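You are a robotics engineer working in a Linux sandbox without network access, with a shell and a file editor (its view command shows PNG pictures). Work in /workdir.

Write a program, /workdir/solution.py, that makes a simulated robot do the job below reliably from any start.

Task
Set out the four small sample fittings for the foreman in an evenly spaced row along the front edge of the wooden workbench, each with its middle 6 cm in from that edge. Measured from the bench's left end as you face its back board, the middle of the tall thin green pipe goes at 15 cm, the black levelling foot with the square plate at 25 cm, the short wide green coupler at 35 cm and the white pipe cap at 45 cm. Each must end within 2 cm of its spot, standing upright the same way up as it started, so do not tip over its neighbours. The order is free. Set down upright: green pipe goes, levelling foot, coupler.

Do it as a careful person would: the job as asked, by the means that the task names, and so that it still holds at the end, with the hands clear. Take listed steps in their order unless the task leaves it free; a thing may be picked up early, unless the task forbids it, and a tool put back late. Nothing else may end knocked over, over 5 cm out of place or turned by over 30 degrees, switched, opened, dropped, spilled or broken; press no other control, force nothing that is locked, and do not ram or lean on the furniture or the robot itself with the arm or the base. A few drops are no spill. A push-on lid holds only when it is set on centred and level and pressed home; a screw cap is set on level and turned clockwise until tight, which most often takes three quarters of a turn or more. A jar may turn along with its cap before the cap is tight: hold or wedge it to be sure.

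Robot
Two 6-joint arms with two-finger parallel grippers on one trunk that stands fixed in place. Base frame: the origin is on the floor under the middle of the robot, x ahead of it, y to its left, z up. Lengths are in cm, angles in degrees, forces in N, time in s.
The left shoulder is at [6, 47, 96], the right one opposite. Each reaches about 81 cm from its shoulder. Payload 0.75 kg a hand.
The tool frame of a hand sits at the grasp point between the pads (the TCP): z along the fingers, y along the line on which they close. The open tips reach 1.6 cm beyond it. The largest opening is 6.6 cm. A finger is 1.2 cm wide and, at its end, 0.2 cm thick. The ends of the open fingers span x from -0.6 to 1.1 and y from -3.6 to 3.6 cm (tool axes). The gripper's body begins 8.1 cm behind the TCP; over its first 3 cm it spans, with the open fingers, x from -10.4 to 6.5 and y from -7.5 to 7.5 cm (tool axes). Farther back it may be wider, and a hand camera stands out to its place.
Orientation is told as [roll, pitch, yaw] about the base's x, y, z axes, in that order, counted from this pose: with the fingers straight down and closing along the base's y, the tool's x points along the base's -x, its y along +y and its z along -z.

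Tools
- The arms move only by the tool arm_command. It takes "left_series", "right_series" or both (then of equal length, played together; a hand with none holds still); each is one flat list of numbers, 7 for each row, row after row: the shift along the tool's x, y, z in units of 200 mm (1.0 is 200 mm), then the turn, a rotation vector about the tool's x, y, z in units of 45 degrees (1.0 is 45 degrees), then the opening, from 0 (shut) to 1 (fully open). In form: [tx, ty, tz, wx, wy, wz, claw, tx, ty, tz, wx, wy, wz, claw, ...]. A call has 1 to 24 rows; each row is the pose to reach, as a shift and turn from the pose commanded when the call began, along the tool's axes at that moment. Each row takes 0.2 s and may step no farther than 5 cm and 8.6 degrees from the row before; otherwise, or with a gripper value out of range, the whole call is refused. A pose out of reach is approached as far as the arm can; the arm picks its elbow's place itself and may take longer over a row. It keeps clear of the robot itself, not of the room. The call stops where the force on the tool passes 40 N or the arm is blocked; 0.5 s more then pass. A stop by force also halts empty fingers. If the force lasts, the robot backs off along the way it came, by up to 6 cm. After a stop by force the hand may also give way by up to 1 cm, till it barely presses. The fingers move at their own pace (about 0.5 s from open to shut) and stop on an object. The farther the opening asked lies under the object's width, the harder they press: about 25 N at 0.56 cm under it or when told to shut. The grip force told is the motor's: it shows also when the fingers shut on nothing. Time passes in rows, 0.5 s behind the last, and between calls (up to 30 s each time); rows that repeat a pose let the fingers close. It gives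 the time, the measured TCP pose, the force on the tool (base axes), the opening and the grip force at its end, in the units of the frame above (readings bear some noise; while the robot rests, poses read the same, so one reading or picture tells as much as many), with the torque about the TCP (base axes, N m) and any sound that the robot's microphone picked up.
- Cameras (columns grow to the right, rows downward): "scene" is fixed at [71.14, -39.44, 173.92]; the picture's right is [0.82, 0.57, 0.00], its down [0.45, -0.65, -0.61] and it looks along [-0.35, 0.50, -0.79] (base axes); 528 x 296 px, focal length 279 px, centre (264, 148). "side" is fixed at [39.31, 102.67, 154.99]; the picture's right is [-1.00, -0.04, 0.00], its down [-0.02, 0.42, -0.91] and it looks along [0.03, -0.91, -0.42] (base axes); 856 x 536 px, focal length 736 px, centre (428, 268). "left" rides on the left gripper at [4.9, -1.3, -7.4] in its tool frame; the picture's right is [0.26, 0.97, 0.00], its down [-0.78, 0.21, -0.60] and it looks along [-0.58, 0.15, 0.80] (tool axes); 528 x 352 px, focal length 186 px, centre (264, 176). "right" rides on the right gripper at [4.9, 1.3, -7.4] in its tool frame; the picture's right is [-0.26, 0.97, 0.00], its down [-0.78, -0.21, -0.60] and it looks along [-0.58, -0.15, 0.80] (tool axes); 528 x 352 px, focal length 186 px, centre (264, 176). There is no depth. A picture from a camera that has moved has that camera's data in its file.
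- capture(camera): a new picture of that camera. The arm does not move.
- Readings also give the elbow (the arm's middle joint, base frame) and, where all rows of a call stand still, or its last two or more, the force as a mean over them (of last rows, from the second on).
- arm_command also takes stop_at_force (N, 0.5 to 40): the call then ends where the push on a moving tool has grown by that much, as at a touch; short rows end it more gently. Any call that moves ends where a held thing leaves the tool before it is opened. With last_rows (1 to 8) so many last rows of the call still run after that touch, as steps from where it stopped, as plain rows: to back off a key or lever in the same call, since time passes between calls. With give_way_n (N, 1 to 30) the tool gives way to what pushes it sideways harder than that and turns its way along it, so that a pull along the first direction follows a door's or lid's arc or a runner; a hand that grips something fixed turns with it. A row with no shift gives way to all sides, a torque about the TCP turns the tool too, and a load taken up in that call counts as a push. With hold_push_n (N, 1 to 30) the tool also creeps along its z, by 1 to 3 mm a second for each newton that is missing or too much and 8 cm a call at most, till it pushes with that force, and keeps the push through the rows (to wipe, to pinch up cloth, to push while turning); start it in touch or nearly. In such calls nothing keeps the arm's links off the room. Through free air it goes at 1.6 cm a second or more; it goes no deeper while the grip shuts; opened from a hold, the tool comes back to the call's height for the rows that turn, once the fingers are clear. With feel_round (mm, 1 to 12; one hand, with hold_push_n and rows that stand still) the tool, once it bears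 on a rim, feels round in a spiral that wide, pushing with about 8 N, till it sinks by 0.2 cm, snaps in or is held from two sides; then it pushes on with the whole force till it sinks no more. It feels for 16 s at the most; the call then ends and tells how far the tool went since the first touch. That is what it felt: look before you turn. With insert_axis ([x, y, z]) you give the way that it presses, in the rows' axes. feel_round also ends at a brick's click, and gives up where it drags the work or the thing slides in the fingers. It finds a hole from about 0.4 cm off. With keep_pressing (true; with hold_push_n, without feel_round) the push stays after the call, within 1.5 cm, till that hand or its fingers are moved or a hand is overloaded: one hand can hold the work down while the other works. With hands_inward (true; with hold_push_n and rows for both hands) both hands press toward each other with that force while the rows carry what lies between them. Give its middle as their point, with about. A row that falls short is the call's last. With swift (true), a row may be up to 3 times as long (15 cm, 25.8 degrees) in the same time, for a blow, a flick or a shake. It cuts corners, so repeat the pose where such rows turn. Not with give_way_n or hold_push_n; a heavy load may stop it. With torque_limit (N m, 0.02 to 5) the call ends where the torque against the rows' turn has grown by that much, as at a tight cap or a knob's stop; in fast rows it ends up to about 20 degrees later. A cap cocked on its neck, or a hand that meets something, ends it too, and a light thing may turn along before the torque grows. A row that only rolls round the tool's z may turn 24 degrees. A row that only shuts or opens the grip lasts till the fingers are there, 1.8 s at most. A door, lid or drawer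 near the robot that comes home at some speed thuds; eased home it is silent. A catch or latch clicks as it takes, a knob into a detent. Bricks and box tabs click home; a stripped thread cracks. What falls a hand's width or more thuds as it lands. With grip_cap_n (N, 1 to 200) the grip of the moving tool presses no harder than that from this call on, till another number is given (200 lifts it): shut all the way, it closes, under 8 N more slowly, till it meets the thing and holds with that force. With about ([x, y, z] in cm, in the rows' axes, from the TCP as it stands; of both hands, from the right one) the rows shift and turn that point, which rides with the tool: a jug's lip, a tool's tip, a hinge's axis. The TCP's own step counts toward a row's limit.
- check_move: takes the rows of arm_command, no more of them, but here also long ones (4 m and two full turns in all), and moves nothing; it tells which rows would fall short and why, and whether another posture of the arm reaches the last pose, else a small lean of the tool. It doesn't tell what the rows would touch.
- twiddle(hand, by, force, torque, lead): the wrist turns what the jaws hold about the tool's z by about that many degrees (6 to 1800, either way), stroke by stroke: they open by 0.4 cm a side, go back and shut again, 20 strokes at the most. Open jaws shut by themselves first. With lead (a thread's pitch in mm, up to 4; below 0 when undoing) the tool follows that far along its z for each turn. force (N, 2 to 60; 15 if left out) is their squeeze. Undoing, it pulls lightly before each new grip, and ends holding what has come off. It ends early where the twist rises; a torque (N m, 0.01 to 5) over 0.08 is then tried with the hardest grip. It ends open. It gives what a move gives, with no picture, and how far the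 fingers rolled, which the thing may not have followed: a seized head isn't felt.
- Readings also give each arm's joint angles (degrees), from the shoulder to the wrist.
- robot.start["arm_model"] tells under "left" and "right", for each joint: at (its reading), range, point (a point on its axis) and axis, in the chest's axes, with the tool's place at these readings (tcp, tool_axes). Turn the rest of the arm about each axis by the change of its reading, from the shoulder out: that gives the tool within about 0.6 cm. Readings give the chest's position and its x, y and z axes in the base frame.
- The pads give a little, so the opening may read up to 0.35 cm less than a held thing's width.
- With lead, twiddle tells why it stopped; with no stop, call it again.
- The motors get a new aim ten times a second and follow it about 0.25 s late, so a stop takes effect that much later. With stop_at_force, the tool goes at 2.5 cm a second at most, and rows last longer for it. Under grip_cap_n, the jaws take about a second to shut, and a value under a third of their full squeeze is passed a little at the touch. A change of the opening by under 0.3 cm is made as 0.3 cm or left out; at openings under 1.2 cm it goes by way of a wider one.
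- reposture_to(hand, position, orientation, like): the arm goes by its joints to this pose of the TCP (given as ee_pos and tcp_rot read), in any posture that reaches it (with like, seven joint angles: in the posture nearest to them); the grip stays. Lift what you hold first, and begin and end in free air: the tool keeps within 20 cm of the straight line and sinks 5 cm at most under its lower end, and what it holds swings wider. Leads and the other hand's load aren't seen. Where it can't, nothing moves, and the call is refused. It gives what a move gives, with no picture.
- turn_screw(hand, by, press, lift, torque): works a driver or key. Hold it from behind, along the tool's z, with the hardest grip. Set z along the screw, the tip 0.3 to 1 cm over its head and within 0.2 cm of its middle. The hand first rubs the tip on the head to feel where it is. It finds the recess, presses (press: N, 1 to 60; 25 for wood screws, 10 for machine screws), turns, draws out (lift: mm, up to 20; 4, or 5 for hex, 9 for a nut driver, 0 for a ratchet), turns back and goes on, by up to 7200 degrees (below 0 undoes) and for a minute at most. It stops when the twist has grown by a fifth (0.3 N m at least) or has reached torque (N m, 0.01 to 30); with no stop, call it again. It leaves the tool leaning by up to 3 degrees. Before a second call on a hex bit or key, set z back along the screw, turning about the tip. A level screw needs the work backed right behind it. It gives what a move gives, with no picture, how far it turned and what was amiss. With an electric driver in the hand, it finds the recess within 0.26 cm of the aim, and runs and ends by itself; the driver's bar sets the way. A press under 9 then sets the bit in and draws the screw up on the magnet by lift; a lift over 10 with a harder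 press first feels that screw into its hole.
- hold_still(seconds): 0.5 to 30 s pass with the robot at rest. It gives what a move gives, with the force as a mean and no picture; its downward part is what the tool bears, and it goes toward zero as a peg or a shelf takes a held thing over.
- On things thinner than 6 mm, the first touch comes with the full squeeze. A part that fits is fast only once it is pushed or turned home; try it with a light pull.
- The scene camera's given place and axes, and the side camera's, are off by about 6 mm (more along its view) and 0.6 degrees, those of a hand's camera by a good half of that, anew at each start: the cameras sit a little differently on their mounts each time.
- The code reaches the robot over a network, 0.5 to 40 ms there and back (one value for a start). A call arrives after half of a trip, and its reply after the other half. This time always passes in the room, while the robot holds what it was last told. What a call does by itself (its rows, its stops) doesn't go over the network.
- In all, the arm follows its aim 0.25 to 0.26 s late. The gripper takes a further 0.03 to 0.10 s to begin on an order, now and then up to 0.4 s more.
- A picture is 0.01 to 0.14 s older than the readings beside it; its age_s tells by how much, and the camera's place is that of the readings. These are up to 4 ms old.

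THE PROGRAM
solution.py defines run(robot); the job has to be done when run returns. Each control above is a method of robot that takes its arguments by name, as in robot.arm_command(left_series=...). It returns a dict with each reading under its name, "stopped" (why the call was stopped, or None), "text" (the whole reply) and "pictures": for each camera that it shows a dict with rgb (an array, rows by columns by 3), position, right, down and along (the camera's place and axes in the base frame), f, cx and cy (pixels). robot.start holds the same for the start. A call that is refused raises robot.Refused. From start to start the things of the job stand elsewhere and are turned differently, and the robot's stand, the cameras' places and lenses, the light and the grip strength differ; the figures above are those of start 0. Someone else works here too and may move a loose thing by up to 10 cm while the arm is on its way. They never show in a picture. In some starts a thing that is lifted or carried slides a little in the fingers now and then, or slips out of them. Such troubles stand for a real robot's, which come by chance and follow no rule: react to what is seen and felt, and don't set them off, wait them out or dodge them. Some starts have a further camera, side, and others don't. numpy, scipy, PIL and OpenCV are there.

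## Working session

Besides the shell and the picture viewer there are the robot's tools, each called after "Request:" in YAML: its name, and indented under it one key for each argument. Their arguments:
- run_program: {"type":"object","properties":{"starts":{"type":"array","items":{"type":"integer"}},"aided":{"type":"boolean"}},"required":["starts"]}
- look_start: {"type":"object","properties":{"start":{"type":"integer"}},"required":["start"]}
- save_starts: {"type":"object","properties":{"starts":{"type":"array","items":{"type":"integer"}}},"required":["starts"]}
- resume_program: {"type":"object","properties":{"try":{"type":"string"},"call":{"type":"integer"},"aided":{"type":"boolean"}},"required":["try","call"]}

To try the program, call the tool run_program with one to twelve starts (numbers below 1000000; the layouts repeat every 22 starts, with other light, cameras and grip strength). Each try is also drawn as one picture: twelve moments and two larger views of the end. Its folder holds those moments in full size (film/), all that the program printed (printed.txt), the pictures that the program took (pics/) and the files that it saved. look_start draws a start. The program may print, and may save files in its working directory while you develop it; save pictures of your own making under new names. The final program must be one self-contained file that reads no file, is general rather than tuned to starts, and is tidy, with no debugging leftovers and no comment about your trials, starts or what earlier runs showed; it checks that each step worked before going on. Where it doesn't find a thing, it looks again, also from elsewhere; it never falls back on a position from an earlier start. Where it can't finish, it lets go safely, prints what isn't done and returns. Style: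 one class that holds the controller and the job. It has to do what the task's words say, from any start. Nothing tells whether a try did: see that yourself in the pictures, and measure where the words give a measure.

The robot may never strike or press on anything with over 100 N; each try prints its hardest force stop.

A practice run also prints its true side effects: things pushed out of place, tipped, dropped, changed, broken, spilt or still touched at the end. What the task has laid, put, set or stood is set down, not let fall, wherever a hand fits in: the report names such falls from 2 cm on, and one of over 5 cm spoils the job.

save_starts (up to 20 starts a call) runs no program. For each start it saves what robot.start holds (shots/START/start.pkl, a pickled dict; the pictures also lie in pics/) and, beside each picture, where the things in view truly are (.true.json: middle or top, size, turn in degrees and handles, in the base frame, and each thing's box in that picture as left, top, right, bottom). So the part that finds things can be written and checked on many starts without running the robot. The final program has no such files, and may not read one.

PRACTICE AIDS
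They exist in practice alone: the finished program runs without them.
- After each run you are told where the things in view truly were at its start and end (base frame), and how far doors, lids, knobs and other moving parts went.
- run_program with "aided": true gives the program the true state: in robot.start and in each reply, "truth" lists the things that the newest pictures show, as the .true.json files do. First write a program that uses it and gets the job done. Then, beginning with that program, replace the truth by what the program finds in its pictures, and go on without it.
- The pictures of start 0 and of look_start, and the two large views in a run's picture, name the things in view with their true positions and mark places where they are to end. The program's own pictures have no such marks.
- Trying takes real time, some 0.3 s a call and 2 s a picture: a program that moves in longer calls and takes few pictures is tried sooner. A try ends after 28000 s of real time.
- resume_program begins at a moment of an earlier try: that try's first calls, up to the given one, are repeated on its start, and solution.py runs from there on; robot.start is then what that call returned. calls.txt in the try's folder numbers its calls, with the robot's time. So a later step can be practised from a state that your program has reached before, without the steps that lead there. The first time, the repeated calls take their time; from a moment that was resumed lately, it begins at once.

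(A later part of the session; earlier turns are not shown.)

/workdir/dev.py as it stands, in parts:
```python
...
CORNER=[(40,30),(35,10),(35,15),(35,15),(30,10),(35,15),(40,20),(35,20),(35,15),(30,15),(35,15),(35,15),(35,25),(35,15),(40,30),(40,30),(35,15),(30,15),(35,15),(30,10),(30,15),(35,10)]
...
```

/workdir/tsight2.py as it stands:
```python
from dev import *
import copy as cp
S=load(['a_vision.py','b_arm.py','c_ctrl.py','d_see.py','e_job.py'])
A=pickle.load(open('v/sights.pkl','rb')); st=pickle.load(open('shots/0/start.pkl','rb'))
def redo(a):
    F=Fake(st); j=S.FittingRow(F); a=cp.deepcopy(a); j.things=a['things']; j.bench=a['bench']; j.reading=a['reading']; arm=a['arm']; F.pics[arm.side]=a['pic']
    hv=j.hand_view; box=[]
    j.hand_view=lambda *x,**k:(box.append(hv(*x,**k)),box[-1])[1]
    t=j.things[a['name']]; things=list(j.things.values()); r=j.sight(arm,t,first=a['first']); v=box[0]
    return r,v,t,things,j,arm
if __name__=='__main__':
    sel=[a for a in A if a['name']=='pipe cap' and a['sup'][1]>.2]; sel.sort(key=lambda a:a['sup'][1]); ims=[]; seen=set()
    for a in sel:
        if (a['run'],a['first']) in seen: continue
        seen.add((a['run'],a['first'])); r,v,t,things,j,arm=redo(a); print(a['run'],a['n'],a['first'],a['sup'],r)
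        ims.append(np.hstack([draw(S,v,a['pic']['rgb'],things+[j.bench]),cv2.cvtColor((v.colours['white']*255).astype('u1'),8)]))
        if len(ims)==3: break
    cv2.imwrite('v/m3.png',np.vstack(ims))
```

Request:
run_program:
  starts: [935682,620489,678724,888693,574358,768905,826040,226365,59122,300243,285372,865381]

```text
start 935682: the program ran to its end; ended at 255 s after 202 calls; force stops 0; side effects: none; picture: runs/016_start935682/film.png
truly, at the start (base frame, cm): pipe stub middle [63.4, 17.6, 94.5], turned -90.0 degrees; framing bench top top [83.0, -90.0, 90.0], turned -90.0 degrees; levelling foot middle [48.4, -2.9, 93.7], turned -127.0 degrees; pipe coupler middle [59.0, -19.0, 92.1], turned 10.0 degrees; pipe cap middle [48.1, -12.4, 91.8], turned 57.0 degrees
truly, at the end (base frame, cm): pipe stub middle [46.5, 14.7, 94.5], turned -100.0 degrees; framing bench top top [83.0, -90.0, 90.0], turned -90.0 degrees; levelling foot middle [46.3, 5.3, 93.7], turned -121.0 degrees; pipe coupler middle [46.1, -4.9, 92.1], turned 37.0 degrees; pipe cap middle [46.3, -14.5, 91.8], turned 57.0 degrees
truly, parts that move: laser distance meter clear button slides from 0 (shut) to 4 (open) mm: -0 at the start, -0 to -0 on the way, -0 at the end; laser distance meter measure button slides from 0 (shut) to 4 (open) mm: -0 at the start, -0 to -0 on the way, -0 at the end; laser level switch turns from 0 (shut) to 50 (open) degrees: -0 at the start, -0 to -0 on the way, -0 at the end; moisture meter power button slides from 0 (shut) to 4 (open) mm: -0 at the start, -0 to -0 on the way, -0 at the end; drill driver chuck turns from 0 (shut) to 360 (open) degrees: -0 at the start, -0 to -0 on the way, -0 at the end; drill driver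 trigger slides from 0 (shut) to 8 (open) mm: -0 at the start, -0 to -0 on the way, -0 at the end; drill driver battery latch turns from 0 (shut) to 50 (open) degrees: 0 at the start, 0 to 0 on the way, 0 at the end; spare battery latch turns from 0 (shut) to 50 (open) degrees: -0 at the start, -0 to -0 on the way, -0 at the end
Done: the green pipe is 0.6 cm from its spot.
Done: the levelling foot is 0.3 cm from its spot.
Done: the green coupler is 0.1 cm from its spot.
Done: the pipe cap is 0.5 cm from its spot.

start 620489: the program ran to its end; ended at 246 s after 193 calls; force stops 0; side effects: none; picture: runs/016_start620489/film.png
truly, at the start (base frame, cm): pipe stub middle [44.3, 3.9, 94.5], turned -151.0 degrees; levelling foot middle [45.6, -17.4, 93.7], turned 132.0 degrees; pipe coupler middle [61.2, -40.2, 92.1], turned -54.0 degrees; pipe cap middle [56.5, -23.9, 91.8], turned -19.0 degrees; drill driver chuck middle [66.9, -49.0, 111.7], turned to -0.0 degrees (shut 0.0, open 360.0)
truly, at the end (base frame, cm): pipe stub middle [41.4, -5.3, 94.5], turned -159.0 degrees; levelling foot middle [41.4, -14.9, 93.7], turned 138.0 degrees; pipe coupler middle [41.1, -25.3, 92.1], turned -11.0 degrees; pipe cap middle [41.2, -34.9, 91.8], turned -25.0 degrees
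truly, parts that move: drill driver chuck turns from 0 (shut) to 360 (open) degrees: -0 at the start, -0 to -0 on the way, -0 at the end; laser distance meter clear button slides from 0 (shut) to 4 (open) mm: -0 at the start, -0 to -0 on the way, -0 at the end; laser distance meter measure button slides from 0 (shut) to 4 (open) mm: -0 at the start, -0 to -0 on the way, -0 at the end; drill driver trigger slides from 0 (shut) to 8 (open) mm: -0 at the start, -0 to -0 on the way, -0 at the end; drill driver direction switch slides from 0 (shut) to 12 (open) mm: 0 at the start, 0 to 0 on the way, 0 at the end; drill driver battery latch turns from 0 (shut) to 50 (open) degrees: 0 at the start, 0 to 0 on the way, 0 at the end; moisture meter power button slides from 0 (shut) to 4 (open) mm: -0 at the start, -0 to -0 on the way, -0 at the end; left screw slides from 0 (shut) to 31 (open) mm: 0 at the start, 0 to 0 on the way, 0 at the end
Done: the green pipe is 0.5 cm from its spot.
Done: the levelling foot is 0.3 cm from its spot.
Done: the green coupler is 0.3 cm from its spot.
Done: the pipe cap is 0.2 cm from its spot.

start 678724: the program ran to its end; ended at 249 s after 192 calls; force stops 0; side effects: none; picture: runs/016_start678724/film.png
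truly, at the start (base frame, cm): pipe stub middle [43.1, 3.0, 94.5], turned -23.0 degrees; levelling foot middle [44.0, -15.3, 93.7], turned 133.0 degrees; pipe coupler middle [52.6, -40.0, 92.1], turned -107.0 degrees; pipe cap middle [55.6, -29.5, 91.8], turned -14.0 degrees; drill driver chuck middle [66.9, -44.0, 111.7], turned to -0.0 degrees (shut 0.0, open 360.0); laser distance meter clear button middle [66.2, -8.6, 93.3], slid to -0.0 (shut 0.0, open 0.4)
truly, at the end (base frame, cm): pipe stub middle [41.2, -0.2, 94.5], turned -26.0 degrees; levelling foot middle [41.2, -9.8, 93.7], turned 140.0 degrees; pipe coupler middle [41.4, -19.6, 92.1], turned -77.0 degrees; pipe cap middle [41.2, -29.9, 91.8], turned -7.0 degrees
truly, parts that move: drill driver chuck turns from 0 (shut) to 360 (open) degrees: -0 at the start, -0 to -0 on the way, -0 at the end; laser distance meter clear button slides from 0 (shut) to 4 (open) mm: -0 at the start, -0 to -0 on the way, -0 at the end; laser distance meter measure button slides from 0 (shut) to 4 (open) mm: -0 at the start, -0 to -0 on the way, -0 at the end; laser level switch turns from 0 (shut) to 50 (open) degrees: -0 at the start, -0 to -0 on the way, -0 at the end; moisture meter power button slides from 0 (shut) to 4 (open) mm: -0 at the start, -0 to -0 on the way, -0 at the end; drill driver trigger slides from 0 (shut) to 8 (open) mm: -0 at the start, -0 to -0 on the way, -0 at the end; drill driver direction switch slides from 0 (shut) to 12 (open) mm: 0 at the start, 0 to 0 on the way, 0 at the end; drill driver battery latch turns from 0 (shut) to 50 (open) degrees: 0 at the start, 0 to 0 on the way, 0 at the end
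Done: the green pipe is 0.3 cm from its spot.
Done: the levelling foot is 0.3 cm from its spot.
Done: the green coupler is 0.4 cm from its spot.
Done: the pipe cap is 0.3 cm from its spot.

start 888693: the program ran to its end; ended at 251 s after 193 calls; force stops 0; side effects: none; picture: runs/016_start888693/film.png
truly, at the start (base frame, cm): pipe stub middle [40.0, -1.9, 94.5], turned -2.0 degrees; levelling foot middle [53.8, -13.4, 93.7], turned 44.0 degrees; pipe coupler middle [47.8, -37.9, 92.1], turned -144.0 degrees; pipe cap middle [53.7, -25.1, 91.8], turned -90.0 degrees; drill driver chuck middle [66.9, -44.0, 111.7], turned to -0.0 degrees (shut 0.0, open 360.0); moisture meter power button middle [67.2, -21.3, 93.5], slid to -0.0 (shut 0.0, open 0.4); laser distance meter clear button middle [66.2, -8.6, 93.3], slid to -0.0 (shut 0.0, open 0.4); moisture meter middle [69.6, -20.9, 91.5], turned -80.0 degrees; drill driver trigger middle [72.4, -42.0, 106.6], slid to -0.0 (shut 0.0, open 0.8); laser distance meter measure button middle [69.2, -8.9, 93.3], slid to -0.0 (shut 0.0, open 0.4); drill driver battery latch middle [69.1, -43.1, 93.8], turned to 0.0 degrees (shut 0.0, open 50.0)
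truly, at the end (base frame, cm): pipe stub middle [41.0, -0.2, 94.5], turned 0.0 degrees; levelling foot middle [41.2, -9.7, 93.7], turned 56.0 degrees; pipe coupler middle [41.1, -19.6, 92.1], turned -120.0 degrees; pipe cap middle [41.2, -29.4, 91.8], turned -90.0 degrees
truly, parts that move: drill driver chuck turns from 0 (shut) to 360 (open) degrees: -0 at the start, -0 to -0 on the way, -0 at the end; moisture meter power button slides from 0 (shut) to 4 (open) mm: -0 at the start, -0 to -0 on the way, -0 at the end; laser distance meter clear button slides from 0 (shut) to 4 (open) mm: -0 at the start, -0 to -0 on the way, -0 at the end; drill driver trigger slides from 0 (shut) to 8 (open) mm: -0 at the start, -0 to -0 on the way, -0 at the end; laser distance meter measure button slides from 0 (shut) to 4 (open) mm: -0 at the start, -0 to -0 on the way, -0 at the end; drill driver battery latch turns from 0 (shut) to 50 (open) degrees: 0 at the start, 0 to 0 on the way, 0 at the end; laser level switch turns from 0 (shut) to 50 (open) degrees: -0 at the start, -0 to -0 on the way, -0 at the end; drill driver direction switch slides from 0 (shut) to 12 (open) mm: 0 at the start, 0 to 0 on the way, 0 at the end
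Done: the green pipe is 0.2 cm from its spot.
Done: the levelling foot is 0.3 cm from its spot.
Done: the green coupler is 0.3 cm from its spot.
Done: the pipe cap is 0.4 cm from its spot.

start 574358: the program ran to its end; ended at 243 s after 191 calls; force stops 0; side effects: none; picture: runs/016_start574358/film.png
truly, at the start (base frame, cm): pipe stub middle [34.3, -0.9, 94.5], turned 175.0 degrees; levelling foot middle [48.7, -12.3, 93.7], turned -54.0 degrees; pipe coupler middle [40.2, -33.4, 92.1], turned -12.0 degrees; pipe cap middle [48.3, -28.6, 91.8], turned 14.0 degrees; drill driver chuck middle [61.9, -49.0, 111.7], turned to -0.0 degrees (shut 0.0, open 360.0); drill driver trigger middle [67.4, -47.0, 106.6], slid to -0.0 (shut 0.0, open 0.8); moisture meter power button middle [62.2, -26.3, 93.5], slid to -0.0 (shut 0.0, open 0.4); drill driver battery latch middle [64.1, -48.1, 93.8], turned to 0.0 degrees (shut 0.0, open 50.0); drill driver direction switch middle [69.4, -46.9, 108.5], slid to 0.0 (shut 0.0, open 1.2); drill driver middle [70.8, -45.7, 104.9], turned 110.0 degrees; moisture meter middle [64.6, -25.9, 91.5], turned -80.0 degrees; laser distance meter clear button middle [61.2, -13.6, 93.3], slid to -0.0 (shut 0.0, open 0.4); battery pack middle [70.0, -46.0, 92.6], turned 110.0 degrees; laser distance meter measure button middle [64.2, -13.9, 93.3], slid to -0.0 (shut 0.0, open 0.4); laser distance meter middle [65.0, -14.0, 91.4], turned -96.0 degrees
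truly, at the end (base frame, cm): pipe stub middle [36.2, -5.3, 94.5], turned 176.0 degrees; levelling foot middle [36.1, -14.9, 93.7], turned -46.0 degrees; pipe coupler middle [36.1, -24.9, 92.1], turned 6.0 degrees; pipe cap middle [36.1, -34.8, 91.8], turned 12.0 degrees
truly, parts that move: drill driver chuck turns from 0 (shut) to 360 (open) degrees: -0 at the start, -0 to -0 on the way, -0 at the end; drill driver trigger slides from 0 (shut) to 8 (open) mm: -0 at the start, -0 to -0 on the way, -0 at the end; moisture meter power button slides from 0 (shut) to 4 (open) mm: -0 at the start, -0 to -0 on the way, -0 at the end; drill driver battery latch turns from 0 (shut) to 50 (open) degrees: 0 at the start, 0 to 0 on the way, 0 at the end; drill driver direction switch slides from 0 (shut) to 12 (open) mm: 0 at the start, 0 to 0 on the way, 0 at the end; laser distance meter clear button slides from 0 (shut) to 4 (open) mm: -0 at the start, -0 to -0 on the way, -0 at the end; laser distance meter measure button slides from 0 (shut) to 4 (open) mm: -0 at the start, -0 to -0 on the way, -0 at the end; laser level switch turns from 0 (shut) to 50 (open) degrees: -0 at the start, -0 to -0 on the way, -0 at the end
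Done: the green pipe is 0.3 cm from its spot.
Done: the levelling foot is 0.1 cm from its spot.
Done: the green coupler is 0.1 cm from its spot.
Done: the pipe cap is 0.1 cm from its spot.

start 768905: the program ran to its end; ended at 371 s after 253 calls; force stops 0; side effects: none; picture: runs/016_start768905/film.png
truly, at the start (base frame, cm): pipe stub middle [59.0, 7.5, 94.5], turned -27.0 degrees; levelling foot middle [45.7, -8.2, 93.7], turned 150.0 degrees; pipe coupler middle [50.5, -37.0, 92.1], turned 131.0 degrees; pipe cap middle [52.0, -28.4, 91.8], turned 64.0 degrees; moisture meter power button middle [67.2, -21.3, 93.5], slid to -0.0 (shut 0.0, open 0.4)
truly, at the end (base frame, cm): pipe stub middle [41.3, -0.2, 94.5], turned -45.0 degrees; levelling foot middle [41.1, -9.7, 93.7], turned 152.0 degrees; pipe coupler middle [41.3, -19.6, 92.1], turned 144.0 degrees; pipe cap middle [41.2, -29.5, 91.8], turned 68.0 degrees
truly, parts that move: moisture meter power button slides from 0 (shut) to 4 (open) mm: -0 at the start, -0 to -0 on the way, -0 at the end; drill driver chuck turns from 0 (shut) to 360 (open) degrees: -0 at the start, -0 to -0 on the way, -0 at the end; laser distance meter measure button slides from 0 (shut) to 4 (open) mm: -0 at the start, -0 to -0 on the way, -0 at the end; laser distance meter clear button slides from 0 (shut) to 4 (open) mm: -0 at the start, -0 to -0 on the way, -0 at the end; drill driver trigger slides from 0 (shut) to 8 (open) mm: -0 at the start, -0 to -0 on the way, -0 at the end; drill driver direction switch slides from 0 (shut) to 12 (open) mm: 0 at the start, 0 to 0 on the way, 0 at the end; drill driver battery latch turns from 0 (shut) to 50 (open) degrees: 0 at the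 start, 0 to 0 on the way, 0 at the end; spare battery latch turns from 0 (shut) to 50 (open) degrees: -0 at the start, -0 to -0 on the way, -0 at the end
Done: the green pipe is 0.4 cm from its spot.
Done: the levelling foot is 0.2 cm from its spot.
Done: the green coupler is 0.3 cm from its spot.
Done: the pipe cap is 0.3 cm from its spot.

start 826040: the program ran to its end; ended at 243 s after 190 calls; force stops 0; side effects: none; picture: runs/016_start826040/film.png
truly, at the start (base frame, cm): pipe stub middle [56.0, 10.4, 94.5], turned 135.0 degrees; levelling foot middle [53.7, -6.3, 93.7], turned 61.0 degrees; pipe coupler middle [44.3, -29.2, 92.1], turned -165.0 degrees; pipe cap middle [55.1, -25.1, 91.8], turned 151.0 degrees; moisture meter power button middle [72.2, -16.3, 93.5], slid to -0.0 (shut 0.0, open 0.4)
truly, at the end (base frame, cm): pipe stub middle [46.4, 4.4, 94.5], turned 125.0 degrees; levelling foot middle [46.1, -4.7, 93.7], turned 67.0 degrees; pipe coupler middle [46.0, -14.8, 92.1], turned -155.0 degrees; pipe cap middle [46.2, -24.4, 91.8], turned 156.0 degrees
truly, parts that move: moisture meter power button slides from 0 (shut) to 4 (open) mm: -0 at the start, -0 to -0 on the way, -0 at the end; laser distance meter clear button slides from 0 (shut) to 4 (open) mm: -0 at the start, -0 to -0 on the way, -0 at the end; laser distance meter measure button slides from 0 (shut) to 4 (open) mm: -0 at the start, -0 to -0 on the way, -0 at the end; laser level switch turns from 0 (shut) to 50 (open) degrees: -0 at the start, -0 to -0 on the way, -0 at the end; drill driver chuck turns from 0 (shut) to 360 (open) degrees: -0 at the start, -0 to -0 on the way, -0 at the end; drill driver trigger slides from 0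 (shut) to 8 (open) mm: -0 at the start, -0 to -0 on the way, -0 at the end; drill driver battery latch turns from 0 (shut) to 50 (open) degrees: 0 at the start, 0 to 0 on the way, 0 at the end; spare battery latch turns from 0 (shut) to 50 (open) degrees: -0 at the start, -0 to -0 on the way, -0 at the end
Done: the green pipe is 0.8 cm from its spot.
Done: the levelling foot is 0.2 cm from its spot.
Done: the green coupler is 0.1 cm from its spot.
Done: the pipe cap is 0.4 cm from its spot.

start 226365: the program ran to its end; ended at 248 s after 194 calls; force stops 0; side effects: none; picture: runs/016_start226365/film.png
truly, at the start (base frame, cm): pipe stub middle [50.2, 9.3, 94.5], turned 171.0 degrees; levelling foot middle [52.5, -3.8, 93.7], turned -157.0 degrees; pipe coupler middle [46.8, -31.8, 92.1], turned -90.0 degrees; pipe cap middle [57.0, -14.8, 91.8], turned -44.0 degrees; drill driver chuck middle [66.9, -39.0, 111.7], turned to -0.0 degrees (shut 0.0, open 360.0); moisture meter power button middle [67.2, -16.3, 93.5], slid to -0.0 (shut 0.0, open 0.4); drill driver trigger middle [72.4, -37.0, 106.6], slid to -0.0 (shut 0.0, open 0.8); moisture meter middle [69.6, -15.9, 91.5], turned -80.0 degrees; drill driver battery latch middle [69.1, -38.1, 93.8], turned to 0.0 degrees (shut 0.0, open 50.0); laser distance meter clear button middle [66.2, -3.6, 93.3], slid to -0.0 (shut 0.0, open 0.4); drill driver direction switch middle [74.5, -36.8, 108.5], slid to 0.0 (shut 0.0, open 1.2); drill driver middle [75.8, -35.7, 104.9], turned 110.0 degrees; laser distance meter measure button middle [69.2, -3.9, 93.3], slid to -0.0 (shut 0.0, open 0.4)
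truly, at the end (base frame, cm): pipe stub middle [41.2, 4.7, 94.5], turned 161.0 degrees; levelling foot middle [41.3, -5.0, 93.7], turned -149.0 degrees; pipe coupler middle [41.2, -14.7, 92.1], turned -69.0 degrees; pipe cap middle [41.2, -24.4, 91.8], turned -44.0 degrees
truly, parts that move: drill driver chuck turns from 0 (shut) to 360 (open) degrees: -0 at the start, -0 to -0 on the way, -0 at the end; moisture meter power button slides from 0 (shut) to 4 (open) mm: -0 at the start, -0 to -0 on the way, -0 at the end; drill driver trigger slides from 0 (shut) to 8 (open) mm: -0 at the start, -0 to -0 on the way, -0 at the end; drill driver battery latch turns from 0 (shut) to 50 (open) degrees: 0 at the start, 0 to 0 on the way, 0 at the end; laser distance meter clear button slides from 0 (shut) to 4 (open) mm: -0 at the start, -0 to -0 on the way, -0 at the end; drill driver direction switch slides from 0 (shut) to 12 (open) mm: 0 at the start, 0 to 0 on the way, 0 at the end; laser distance meter measure button slides from 0 (shut) to 4 (open) mm: -0 at the start, -0 to -0 on the way, -0 at the end; laser level switch turns from 0 (shut) to 50 (open) degrees: -0 at the start, -0 to -0 on the way, -0 at the end
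Done: the green pipe is 0.4 cm from its spot.
Done: the levelling foot is 0.3 cm from its spot.
Done: the green coupler is 0.3 cm from its spot.
Done: the pipe cap is 0.4 cm from its spot.

start 59122: the program ran to its end; ended at 245 s after 192 calls; force stops 0; side effects: none; picture: runs/016_start59122/film.png
truly, at the start (base frame, cm): pipe stub middle [45.7, 5.8, 94.5], turned -89.0 degrees; levelling foot middle [44.9, -17.1, 93.7], turned -70.0 degrees; pipe coupler middle [63.5, -32.9, 92.1], turned 147.0 degrees; pipe cap middle [54.6, -31.0, 91.8], turned 142.0 degrees; drill driver chuck middle [66.9, -44.0, 111.7], turned to -0.0 degrees (shut 0.0, open 360.0); drill driver trigger middle [72.4, -42.0, 106.6], slid to -0.0 (shut 0.0, open 0.8); drill driver battery latch middle [69.1, -43.1, 93.8], turned to 0.0 degrees (shut 0.0, open 50.0); drill driver direction switch middle [74.5, -41.8, 108.5], slid to 0.0 (shut 0.0, open 1.2); drill driver middle [75.8, -40.7, 104.9], turned 110.0 degrees; moisture meter power button middle [67.2, -21.3, 93.5], slid to -0.0 (shut 0.0, open 0.4); moisture meter middle [69.6, -20.9, 91.5], turned -80.0 degrees; battery pack middle [75.0, -41.0, 92.6], turned 110.0 degrees
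truly, at the end (base frame, cm): pipe stub middle [41.2, -0.3, 94.5], turned -91.0 degrees; levelling foot middle [41.0, -10.0, 93.7], turned -61.0 degrees; pipe coupler middle [41.1, -19.9, 92.1], turned -169.0 degrees; pipe cap middle [41.4, -29.9, 91.8], turned 150.0 degrees
truly, parts that move: drill driver chuck turns from 0 (shut) to 360 (open) degrees: -0 at the start, -0 to -0 on the way, -0 at the end; drill driver trigger slides from 0 (shut) to 8 (open) mm: -0 at the start, -0 to -0 on the way, -0 at the end; drill driver battery latch turns from 0 (shut) to 50 (open) degrees: 0 at the start, 0 to 0 on the way, 0 at the end; drill driver direction switch slides from 0 (shut) to 12 (open) mm: 0 at the start, 0 to 0 on the way, 0 at the end; moisture meter power button slides from 0 (shut) to 4 (open) mm: -0 at the start, -0 to -0 on the way, -0 at the end; laser distance meter clear button slides from 0 (shut) to 4 (open) mm: -0 at the start, -0 to -0 on the way, -0 at the end; laser distance meter measure button slides from 0 (shut) to 4 (open) mm: -0 at the start, -0 to -0 on the way, -0 at the end; laser level switch turns from 0 (shut) to 50 (open) degrees: -0 at the start, -0 to -0 on the way, -0 at the end
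Done: the green pipe is 0.4 cm from its spot.
Done: the levelling foot is 0.1 cm from its spot.
Done: the green coupler is 0.1 cm from its spot.
Done: the pipe cap is 0.4 cm from its spot.

start 300243: the program ran to its end; ended at 249 s after 193 calls; force stops 0; side effects: none; picture: runs/016_start300243/film.png
truly, at the start (base frame, cm): pipe stub middle [43.8, -0.2, 94.5], turned -113.0 degrees; framing bench top top [73.0, -105.0, 90.0], turned -90.0 degrees; levelling foot middle [52.3, -6.6, 93.7], turned -120.0 degrees; pipe coupler middle [39.1, -34.1, 92.1], turned 161.0 degrees; pipe cap middle [44.7, -23.3, 91.8], turned 65.0 degrees; drill driver chuck middle [61.9, -44.0, 111.7], turned to -0.0 degrees (shut 0.0, open 360.0); moisture meter power button middle [62.2, -21.3, 93.5], slid to -0.0 (shut 0.0, open 0.4); drill driver trigger middle [67.4, -42.0, 106.6], slid to -0.0 (shut 0.0, open 0.8); drill driver battery latch middle [64.1, -43.1, 93.8], turned to 0.0 degrees (shut 0.0, open 50.0); drill driver direction switch middle [69.5, -41.8, 108.5], slid to 0.0 (shut 0.0, open 1.2); moisture meter middle [64.6, -20.9, 91.5], turned -80.0 degrees; drill driver middle [70.8, -40.7, 104.9], turned 110.0 degrees; laser distance meter clear button middle [61.2, -8.6, 93.3], slid to -0.0 (shut 0.0, open 0.4); battery pack middle [70.0, -41.0, 92.6], turned 110.0 degrees; laser distance meter measure button middle [64.2, -8.9, 93.3], slid to -0.0 (shut 0.0, open 0.4); laser distance meter middle [65.0, -9.0, 91.4], turned -96.0 degrees
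truly, at the end (base frame, cm): pipe stub middle [36.3, -0.3, 94.5], turned -118.0 degrees; framing bench top top [73.0, -105.0, 90.0], turned -90.0 degrees; levelling foot middle [36.1, -9.6, 93.7], turned -109.0 degrees; pipe coupler middle [35.9, -19.8, 92.1], turned -175.0 degrees; pipe cap middle [36.1, -30.0, 91.8], turned 13.0 degrees
truly, parts that move: drill driver chuck turns from 0 (shut) to 360 (open) degrees: -0 at the start, -0 to -0 on the way, -0 at the end; moisture meter power button slides from 0 (shut) to 4 (open) mm: -0 at the start, -0 to -0 on the way, -0 at the end; drill driver trigger slides from 0 (shut) to 8 (open) mm: -0 at the start, -0 to -0 on the way, -0 at the end; drill driver battery latch turns from 0 (shut) to 50 (open) degrees: 0 at the start, 0 to 0 on the way, 0 at the end; drill driver direction switch slides from 0 (shut) to 12 (open) mm: 0 at the start, 0 to 0 on the way, 0 at the end; laser distance meter clear button slides from 0 (shut) to 4 (open) mm: -0 at the start, -0 to -0 on the way, -0 at the end; laser distance meter measure button slides from 0 (shut) to 4 (open) mm: -0 at the start, -0 to -0 on the way, -0 at the end; spare battery latch turns from 0 (shut) to 50 (open) degrees: -0 at the start, -0 to -0 on the way, -0 at the end
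Done: the green pipe is 0.4 cm from its spot.
Done: the levelling foot is 0.4 cm from its spot.
Done: the green coupler is 0.2 cm from its spot.
Done: the pipe cap is 0.1 cm from its spot.

start 285372: the program ran to its end; ended at 253 s after 191 calls; force stops 0; side effects: none; picture: runs/016_start285372/film.png
truly, at the start (base frame, cm): pipe stub middle [60.5, 5.6, 94.5], turned 65.0 degrees; framing bench top top [78.0, -105.0, 90.0], turned -90.0 degrees; levelling foot middle [52.8, 1.4, 93.7], turned -101.0 degrees; pipe coupler middle [49.0, -27.4, 92.1], turned 3.0 degrees; pipe cap middle [55.7, -20.3, 91.8], turned 35.0 degrees; moisture meter power button middle [67.2, -21.3, 93.5], slid to -0.0 (shut 0.0, open 0.4); drill driver chuck middle [66.9, -44.0, 111.7], turned to -0.0 degrees (shut 0.0, open 360.0); laser distance meter clear button middle [66.2, -8.6, 93.3], slid to -0.0 (shut 0.0, open 0.4); moisture meter middle [69.6, -20.9, 91.5], turned -80.0 degrees; laser distance meter measure button middle [69.2, -8.9, 93.3], slid to -0.0 (shut 0.0, open 0.4); drill driver trigger middle [72.4, -42.0, 106.6], slid to -0.0 (shut 0.0, open 0.8); laser distance meter middle [70.0, -9.0, 91.4], turned -96.0 degrees; drill driver battery latch middle [69.1, -43.1, 93.8], turned to 0.0 degrees (shut 0.0, open 50.0); drill driver direction switch middle [74.5, -41.8, 108.5], slid to 0.0 (shut 0.0, open 1.2); drill driver middle [75.8, -40.7, 104.9], turned 110.0 degrees
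truly, at the end (base frame, cm): pipe stub middle [41.3, -0.3, 94.5], turned 49.0 degrees; framing bench top top [78.0, -105.0, 90.0], turned -90.0 degrees; levelling foot middle [41.2, -10.8, 93.7], turned -115.0 degrees; pipe coupler middle [40.9, -19.9, 92.1], turned 16.0 degrees; pipe cap middle [41.4, -29.8, 91.8], turned 33.0 degrees
truly, parts that move: moisture meter power button slides from 0 (shut) to 4 (open) mm: -0 at the start, -0 to -0 on the way, -0 at the end; drill driver chuck turns from 0 (shut) to 360 (open) degrees: -0 at the start, -0 to -0 on the way, -0 at the end; laser distance meter clear button slides from 0 (shut) to 4 (open) mm: -0 at the start, -0 to -0 on the way, -0 at the end; laser distance meter measure button slides from 0 (shut) to 4 (open) mm: -0 at the start, -0 to -0 on the way, -0 at the end; drill driver trigger slides from 0 (shut) to 8 (open) mm: -0 at the start, -0 to -0 on the way, -0 at the end; drill driver battery latch turns from 0 (shut) to 50 (open) degrees: 0 at the start, 0 to 0 on the way, 0 at the end; drill driver direction switch slides from 0 (shut) to 12 (open) mm: 0 at the start, 0 to 0 on the way, 0 at the end; spare battery latch turns from 0 (shut) to 50 (open) degrees: -0 at the start, -0 to -0 on the way, -0 at the end
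Done: the green pipe is 0.4 cm from its spot.
Done: the levelling foot is 0.9 cm from its spot.
Done: the green coupler is 0.1 cm from its spot.
Done: the pipe cap is 0.4 cm from its spot.

start 865381: the program ran to its end; ended at 245 s after 191 calls; force stops 0; side effects: none; picture: runs/016_start865381/film.png
truly, at the start (base frame, cm): pipe stub middle [46.5, -2.4, 94.5], turned 24.0 degrees; levelling foot middle [53.6, -7.3, 93.7], turned -86.0 degrees; pipe coupler middle [51.4, -31.4, 92.1], turned -52.0 degrees; pipe cap middle [53.3, -16.8, 91.8], turned -45.0 degrees; moisture meter power button middle [67.2, -21.3, 93.5], slid to -0.0 (shut 0.0, open 0.4); drill driver trigger middle [72.4, -42.0, 106.6], slid to -0.0 (shut 0.0, open 0.8); drill driver battery latch middle [69.1, -43.1, 93.8], turned to 0.0 degrees (shut 0.0, open 50.0); moisture meter middle [69.6, -20.9, 91.5], turned -80.0 degrees; laser distance meter clear button middle [66.2, -8.6, 93.3], slid to -0.0 (shut 0.0, open 0.4); drill driver middle [75.8, -40.7, 104.9], turned 110.0 degrees
truly, at the end (base frame, cm): pipe stub middle [41.3, -0.3, 94.5], turned 22.0 degrees; levelling foot middle [40.9, -9.6, 93.7], turned -79.0 degrees; pipe coupler middle [40.7, -20.0, 92.1], turned -32.0 degrees; pipe cap middle [41.2, -29.8, 91.8], turned -52.0 degrees
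truly, parts that move: moisture meter power button slides from 0 (shut) to 4 (open) mm: -0 at the start, -0 to -0 on the way, -0 at the end; drill driver trigger slides from 0 (shut) to 8 (open) mm: -0 at the start, -0 to -0 on the way, -0 at the end; drill driver battery latch turns from 0 (shut) to 50 (open) degrees: 0 at the start, 0 to 0 on the way, 0 at the end; laser distance meter clear button slides from 0 (shut) to 4 (open) mm: -0 at the start, -0 to -0 on the way, -0 at the end; laser distance meter measure button slides from 0 (shut) to 4 (open) mm: -0 at the start, -0 to -0 on the way, -0 at the end; laser level switch turns from 0 (shut) to 50 (open) degrees: -0 at the start, -0 to -0 on the way, -0 at the end; spare battery latch turns from 0 (shut) to 50 (open) degrees: -0 at the start, -0 to -0 on the way, -0 at the end; drill driver chuck turns from 0 (shut) to 360 (open) degrees: -0 at the start, -0 to -0 on the way, -0 at the end
Done: the green pipe is 0.5 cm from its spot.
Done: the levelling foot is 0.4 cm from its spot.
Done: the green coupler is 0.3 cm from its spot.
Done: the pipe cap is 0.2 cm from its spot.
```

```bash
cd /workdir && cmp solution.py v/solution_final_a.py && cmp solution.py runs/016_start768905/solution.py && echo same && ls runs/016_start768905 runs/016_start768905/film && ls runs/016_start768905/pics | wc -l && python3 - <<'E'
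import numpy as np
from dev import CORNER
E={935682:[(46.5,14.7),(46.3,5.3),(46.1,-4.9),(46.3,-14.5)],
620489:[(41.4,-5.3),(41.4,-14.9),(41.1,-25.3),(41.2,-34.9)],
678724:[(41.2,-.2),(41.2,-9.8),(41.4,-19.6),(41.2,-29.9)],
888693:[(41.0,-.2),(41.2,-9.7),(41.1,-19.6),(41.2,-29.4)],
574358:[(36.2,-5.3),(36.1,-14.9),(36.1,-24.9),(36.1,-34.8)],
768905:[(41.3,-.2),(41.1,-9.7),(41.3,-19.6),(41.2,-29.5)],
826040:[(46.4,4.4),(46.1,-4.7),(46.0,-14.8),(46.2,-24.4)],
226365:[(41.2,4.7),(41.3,-5.0),(41.2,-14.7),(41.2,-24.4)],
59122:[(41.2,-.3),(41.0,-10.0),(41.1,-19.9),(41.4,-29.9)],
300243:[(36.3,-.3),(36.1,-9.6),(35.9,-19.8),(36.1,-30.0)],
285372:[(41.3,-.3),(41.2,-10.8),(40.9,-19.9),(41.4,-29.8)],
865381:[(41.3,-.3),(40.9,-9.6),(40.7,-20.0),(41.2,-29.8)]}
for s,p in E.items():
    g=np.array(CORNER[s%22])+np.array([(6,-15),(6,-25),(6,-35),(6,-45)])
    print(s,np.round(np.linalg.norm(np.array(p)-g,axis=1),2))
E
awk '{printf "%s:%s:%s ", $1,$2,substr($4,1,3)}' runs/016_start768905/calls.txt | cut -c1-4500; ls runs/016_start768905/pics | grep png | tr '\n' ' '
```

```text
same
runs/016_start768905:
calls.txt
film
film.png
pics
printed.txt
solution.py

runs/016_start768905/film:
00_0s.png
01_40s.png
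02_58s.png
03_88s.png
04_104s.png
05_138s.png
06_173s.png
07_227s.png
08_256s.png
09_312s.png
10_341s.png
11_371s.png
216
935682 [0.58 0.42 0.14 0.58]
620489 [0.5  0.41 0.32 0.22]
678724 [0.28 0.28 0.57 0.22]
888693 [0.2  0.36 0.41 0.63]
574358 [0.36 0.14 0.14 0.22]
768905 [0.36 0.32 0.5  0.54]
826040 [0.72 0.32 0.2  0.63]
226365 [0.36 0.3  0.36 0.63]
59122 [0.36 0.   0.14 0.41]
300243 [0.42 0.41 0.22 0.1 ]
285372 [0.42 0.82 0.14 0.45]
865381 [0.42 0.41 0.3  0.28]
1:3.0:arm 2:8.4:arm 3:10.1:arm 4:10.1:cap 5:10.2:cap 6:17.0:arm 7:19.0:arm 8:19.0:cap 9:20.9:arm 10:21.0:cap 11:26.4:arm 12:28.1:arm 13:32.6:arm 14:32.7:cap 15:34.8:arm 16:34.9:cap 17:39.8:arm 18:47.3:arm 19:49.0:arm 20:49.1:cap 21:49.1:cap 22:49.3:cap 23:50.7:arm 24:50.7:cap 25:52.3:arm 26:52.3:cap 27:52.4:cap 28:52.5:cap 29:53.7:arm 30:54.5:arm 31:55.2:arm 32:56.0:arm 33:57.7:arm 34:59.0:arm 35:61.0:arm 36:62.5:arm 37:63.5:arm 38:63.5:cap 39:63.6:cap 40:63.6:cap 41:65.7:arm 42:65.7:cap 43:65.8:cap 44:66.8:arm 45:66.8:cap 46:67.8:arm 47:68.5:arm 48:69.2:arm 49:70.0:arm 50:70.7:arm 51:71.4:arm 52:72.2:arm 53:72.9:arm 54:73.7:arm 55:76.2:arm 56:79.5:arm 57:79.5:cap 58:81.0:arm 59:86.3:arm 60:87.6:arm 61:87.7:cap 62:87.7:cap 63:92.3:arm 64:92.3:cap 65:92.4:cap 66:92.6:cap 67:95.0:arm 68:95.0:cap 69:96.7:arm 70:96.7:cap 71:96.7:cap 72:96.9:cap 73:97.9:arm 74:99.7:arm 75:100.8:arm 76:102.7:arm 77:104.3:arm 78:104.3:cap 79:104.3:cap 80:104.4:cap 81:109.9:arm 82:110.8:arm 83:110.8:cap 84:110.9:cap 85:112.1:arm 86:112.1:cap 87:113.3:arm 88:114.0:arm 89:114.8:arm 90:115.5:arm 91:116.2:arm 92:117.0:arm 93:117.7:arm 94:118.5:arm 95:119.2:arm 96:122.1:arm 97:125.5:arm 98:125.5:cap 99:127.7:arm 100:132.8:arm 101:132.9:cap 102:132.9:cap 103:138.3:arm 104:138.3:cap 105:138.4:cap 106:138.5:cap 107:143.8:arm 108:143.8:cap 109:143.8:cap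 110:150.5:arm 111:152.2:arm 112:152.3:cap 113:154.0:arm 114:154.1:cap 115:159.4:arm 116:161.2:arm 117:165.7:arm 118:165.8:cap 119:167.9:arm 120:167.9:cap 121:172.9:arm 122:179.1:arm 123:179.1:cap 124:179.2:cap 125:179.3:cap 126:181.9:arm 127:182.0:cap 128:183.8:arm 129:183.8:cap 130:183.8:cap 131:184.0:cap 132:186.6:arm 133:191.8:arm 134:191.8:cap 135:191.8:cap 136:198.5:arm 137:200.5:arm 138:200.5:cap 139:202.2:arm 140:202.3:cap 141:207.6:arm 142:209.4:arm 143:213.9:arm 144:213.9:cap 145:216.1:arm 146:216.1:cap 147:221.1:arm 148:227.3:arm 149:227.3:cap 150:227.3:cap 151:227.5:cap 152:230.1:arm 153:230.1:cap 154:231.9:arm 155:231.9:cap 156:232.0:cap 157:232.2:cap 158:233.3:arm 159:235.1:arm 160:236.2:arm 161:238.2:arm 162:239.7:arm 163:239.7:cap 164:239.8:cap 165:239.8:cap 166:243.3:arm 167:243.3:cap 168:243.4:cap 169:244.4:arm 170:244.4:cap 171:245.4:arm 172:246.1:arm 173:246.9:arm 174:247.6:arm 175:248.3:arm 176:249.1:arm 177:249.8:arm 178:250.6:arm 179:252.3:arm 180:255.6:arm 181:255.7:cap 182:257.9:arm 183:262.6:arm 184:262.6:cap 185:262.7:cap 186:269.5:arm 187:271.6:arm 188:271.7:cap 189:273.8:arm 190:273.8:cap 191:279.2:arm 192:280.9:arm 193:285.5:arm 194:285.5:cap 195:287.7:arm 196:287.7:cap 197:292.7:arm 198:299.1:arm 199:301.2:arm 200:301.2:cap 201:301.3:cap 202:301.4:cap 203:303.2:arm 204:303.2:cap 205:304.8:arm 206:304.9:cap 207:304.9:cap 208:305.1:cap 209:306.1:arm 210:307.8:arm 211:308.9:arm 212:310.9:arm 213:312.4:arm 214:312.4:cap 215:312.5:cap 216:312.5:cap 217:317.8:arm 218:317.9:cap 219:317.9:cap 220:318.9:arm 221:318.9:cap 222:319.9:arm 223:320.6:arm 224:321.4:arm 225:322.1:arm 226:322.8:arm 227:323.6:arm 228:324.3:arm 229:325.0:arm 230:327.6:arm 231:330.9:arm 232:330.9:cap 233:332.9:arm 234:338.3:arm 235:340.5:arm 236:340.6:cap 237:340.6:cap 238:340.8:cap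 239:340.8:cap 240:347.4:arm 241:349.2:arm 242:349.2:cap 243:351.4:arm 244:351.4:cap 245:356.8:arm 246:358.5:arm 247:363.1:arm 248:363.1:cap 249:365.2:arm 250:365.3:cap 251:370.2:arm 252:371.2:cap 253:371.3:cap 
000_left.png 000_right.png 000_scene.png 000_side.png 005_scene.png 006_side.png 010_left.png 012_left.png 018_right.png 020_right.png 026_scene.png 027_side.png 028_right.png 030_right.png 032_scene.png 033_side.png 034_right.png 046_right.png 047_scene.png 048_side.png 050_right.png 051_right.png 053_right.png 067_right.png 072_scene.png 073_side.png 075_scene.png 076_side.png 077_right.png 079_right.png 081_scene.png 082_side.png 083_right.png 090_right.png 091_scene.png 092_side.png 096_right.png 097_right.png 099_right.png 113_right.png 117_scene.png 118_side.png 120_scene.png 121_side.png 122_right.png 124_scene.png 125_side.png 129_left.png 131_left.png 136_right.png 138_right.png 142_scene.png 143_side.png 144_right.png 146_right.png 148_scene.png 149_side.png 150_right.png 153_scene.png 154_side.png 157_left.png 160_left.png 165_right.png 167_right.png 171_scene.png 172_side.png 173_right.png 175_right.png 177_scene.png 178_side.png 179_right.png 185_right.png 186_scene.png 187_side.png 189_right.png 190_right.png 192_right.png 204_right.png 207_scene.png 208_side.png 211_left.png 213_left.png 218_right.png 220_right.png 225_scene.png 226_side.png 227_left.png 229_left.png 231_scene.png 232_side.png 233_left.png 239_left.png 240_scene.png 241_side.png 243_left.png 244_left.png 246_left.png 258_left.png 262_scene.png 263_side.png 264_scene.png 265_side.png 268_left.png 270_left.png 275_right.png 277_right.png 279_scene.png 280_side.png 
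```

View /workdir/runs/016_start768905/film.png

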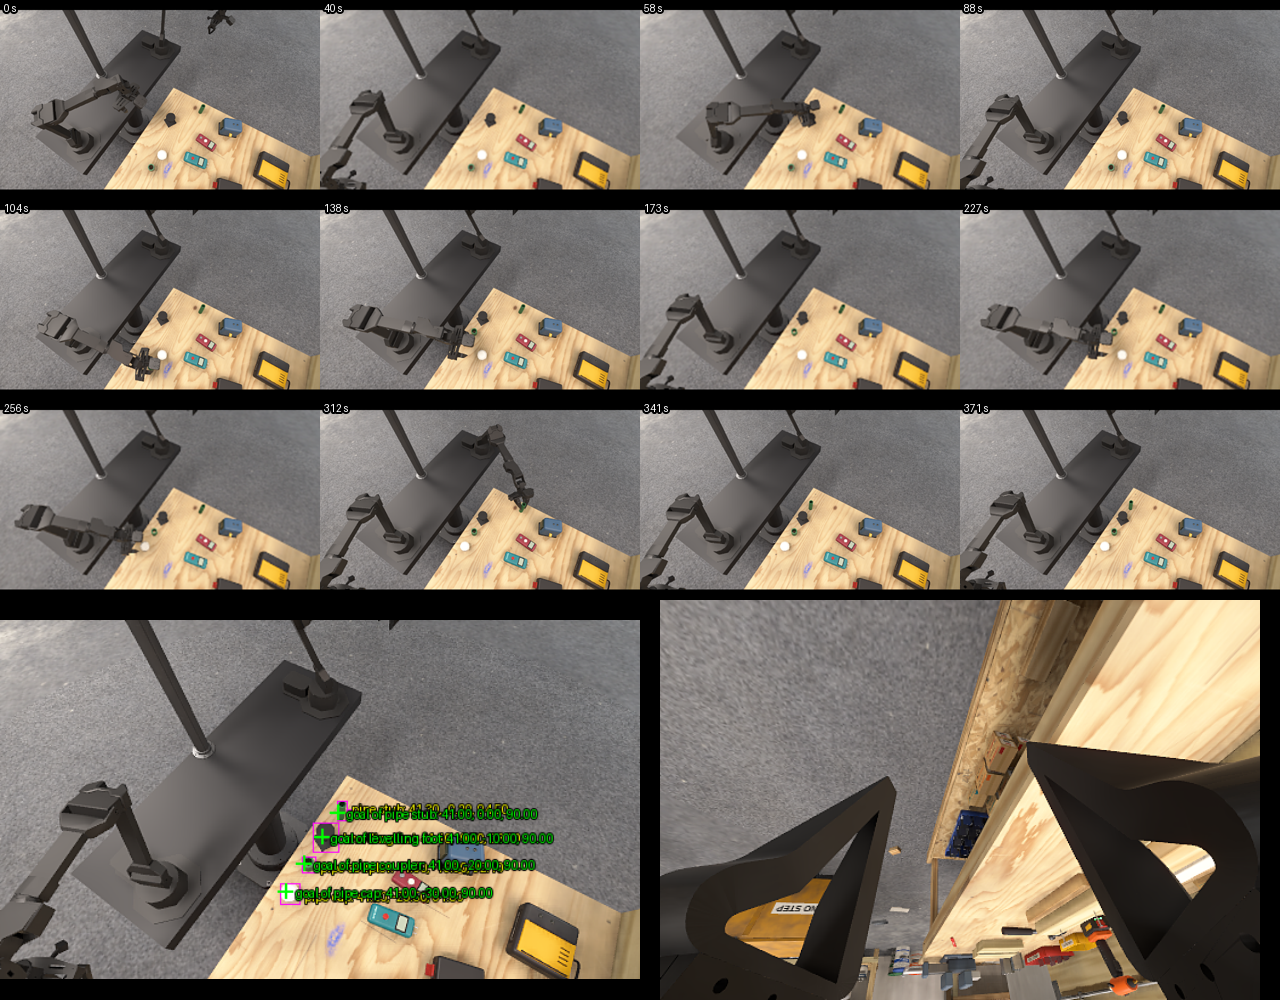

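```bash
cd /workdir && python3 - <<'E'
import cv2,numpy as np
d='runs/016_start768905/pics/'
n=['122_right','144_right','146_right','150_right','173_right','179_right']
ims=[cv2.putText(cv2.imread(d+x+'.png'),x,(5,20),0,.6,(0,0,255),2) for x in n]
cv2.imwrite('pics/cap_768905.png',np.vstack([np.hstack(ims[:3]),np.hstack(ims[3:])]))
E
cat tsight3.py | head -60; cat ttrace.py | head -40
```

```text
import sys; from dev import *
import tsight2 as T
from multiprocessing import Pool
base=''.join(open('src/'+p).read() for p in['a_vision.py','b_arm.py','c_ctrl.py','d_see.py','e_job.py'])
W='ramp(b / r, 1 + 0.15 * pale, 1 + 0.6 * pale)'; G='ramp(g, 0.35, 0.58)'
C='    fall = np.nan_to_num(colour[:, :-8] - colour[:, 8:])\n'
add=lambda k:(C,C+f'    contrast += {k} * np.nan_to_num(colour[:, 2:-6] - colour[:, 6:-2]).clip(0)\n')
V={'base':[], 'sat.4':[(W,'ramp(b / r, 1 + 0.12 * pale, 1 + 0.4 * pale)')],
   'sat.4 g':[(W,'ramp(b / r, 1 + 0.12 * pale, 1 + 0.4 * pale)'),(G,'ramp(g, 0.3, 0.48)')],
   'add.15':[add(.15)], 'sat.4 g add.15':[(W,'ramp(b / r, 1 + 0.12 * pale, 1 + 0.4 * pale)'),(G,'ramp(g, 0.3, 0.48)'),add(.15)],
   'sat.45 g add.3':[(W,'ramp(b / r, 1 + 0.15 * pale, 1 + 0.45 * pale)'),(G,'ramp(g, 0.3, 0.48)'),add(.3)]}
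def test(name):
    src=base
    for a,b in V[name]: assert a in src; src=src.replace(a,b)
    S=types.ModuleType('s'); exec(src,S.__dict__); T.S=S; sup=S.support; last=[]; S.support=lambda e,t:(last.append(sup(e,t)),last[-1])[1]
    R={}
    for i,a in enumerate(T.A):
        if a['sup'][1]<.3 or (a['name']!='pipe cap' and i%4): continue
        r,v,t,_,j,arm=T.redo(a); R.setdefault(a['name'],[]).append((last[-1][0],r,np.linalg.norm((t.t-arm.shift)-(a['after']-a['shift'])) if a['ok'] else 0))
    return name+'\n'+'\n'.join(f"   {n} sup {np.percentile(np.array(x)[:,0],[0,5,25,50])} fails {sum(not y[1] for y in x)} change {np.percentile(np.array(x)[:,2],[50,95,100])}" for n,x in sorted(R.items()))
if __name__=='__main__': print('\n'.join(Pool(2).map(test,V)))
from dev import *
import glob,copy as cp
from multiprocessing import Pool
from thover import Replay
S2=load(['a_vision.py','b_arm.py','c_ctrl.py','d_see.py','e_job.py'])
def one(d):
    S=types.ModuleType('s'); src=open(d+'/solution.py').read(); exec(src[:src.index('# ======== development')],S.__dict__)
    st,L,M=pickle.load(open(d+'/log.pkl','rb')); R=Replay(st,L); j=S.FittingRow(R); rows=[]; aip=j.all_in_place; rng=np.random.default_rng(1)
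    k=S2.FittingRow(Fake(st))
    def hook(views):
        r=aip(views)
        for nv in (1,2):
            for mag in (0,1.2,2,3):
                k.things=cp.deepcopy(j.things); k.bench=j.bench; n=list(k.things)[rng.integers(4)]; a=rng.uniform(0,6.3)
                k.things[n].t=k.things[n].t+mag*np.array([np.cos(a),np.sin(a),0])
                ok=k.all_in_place(views[:nv]); err=max(np.linalg.norm(t.t-j.things[m].t) for m,t in k.things.items())
                seen=S2.support(S2.fit(views[:nv],[x:=cp.deepcopy(j.things[n])],[(x,S2.STANDING)],(3,)),x)[1]
                rows.append((nv,mag,ok,err,len(k.things),seen))
        return r
    j.all_in_place=hook; j.report=lambda:None; j.run(); return rows
if __name__=='__main__':
    A=np.array(sum(Pool(2).map(one,sorted(glob.glob('runs/011*'))),[]))
    for nv in(1,2):
        for mag in (0,1.2,2,3):
            B=A[(A[:,0]==nv)&(A[:,1]==mag)&((A[:,5]>.6)|(mag==0))]; print(nv,mag,'n',len(B),'unflagged',int(B[:,2].sum()),'err if unflagged',np.sort(B[B[:,2]==1,3])[-5:],'err flagged',np.sort(B[B[:,2]==0,3])[-4:],'dropped',int((B[:,4]<4).sum()))
```

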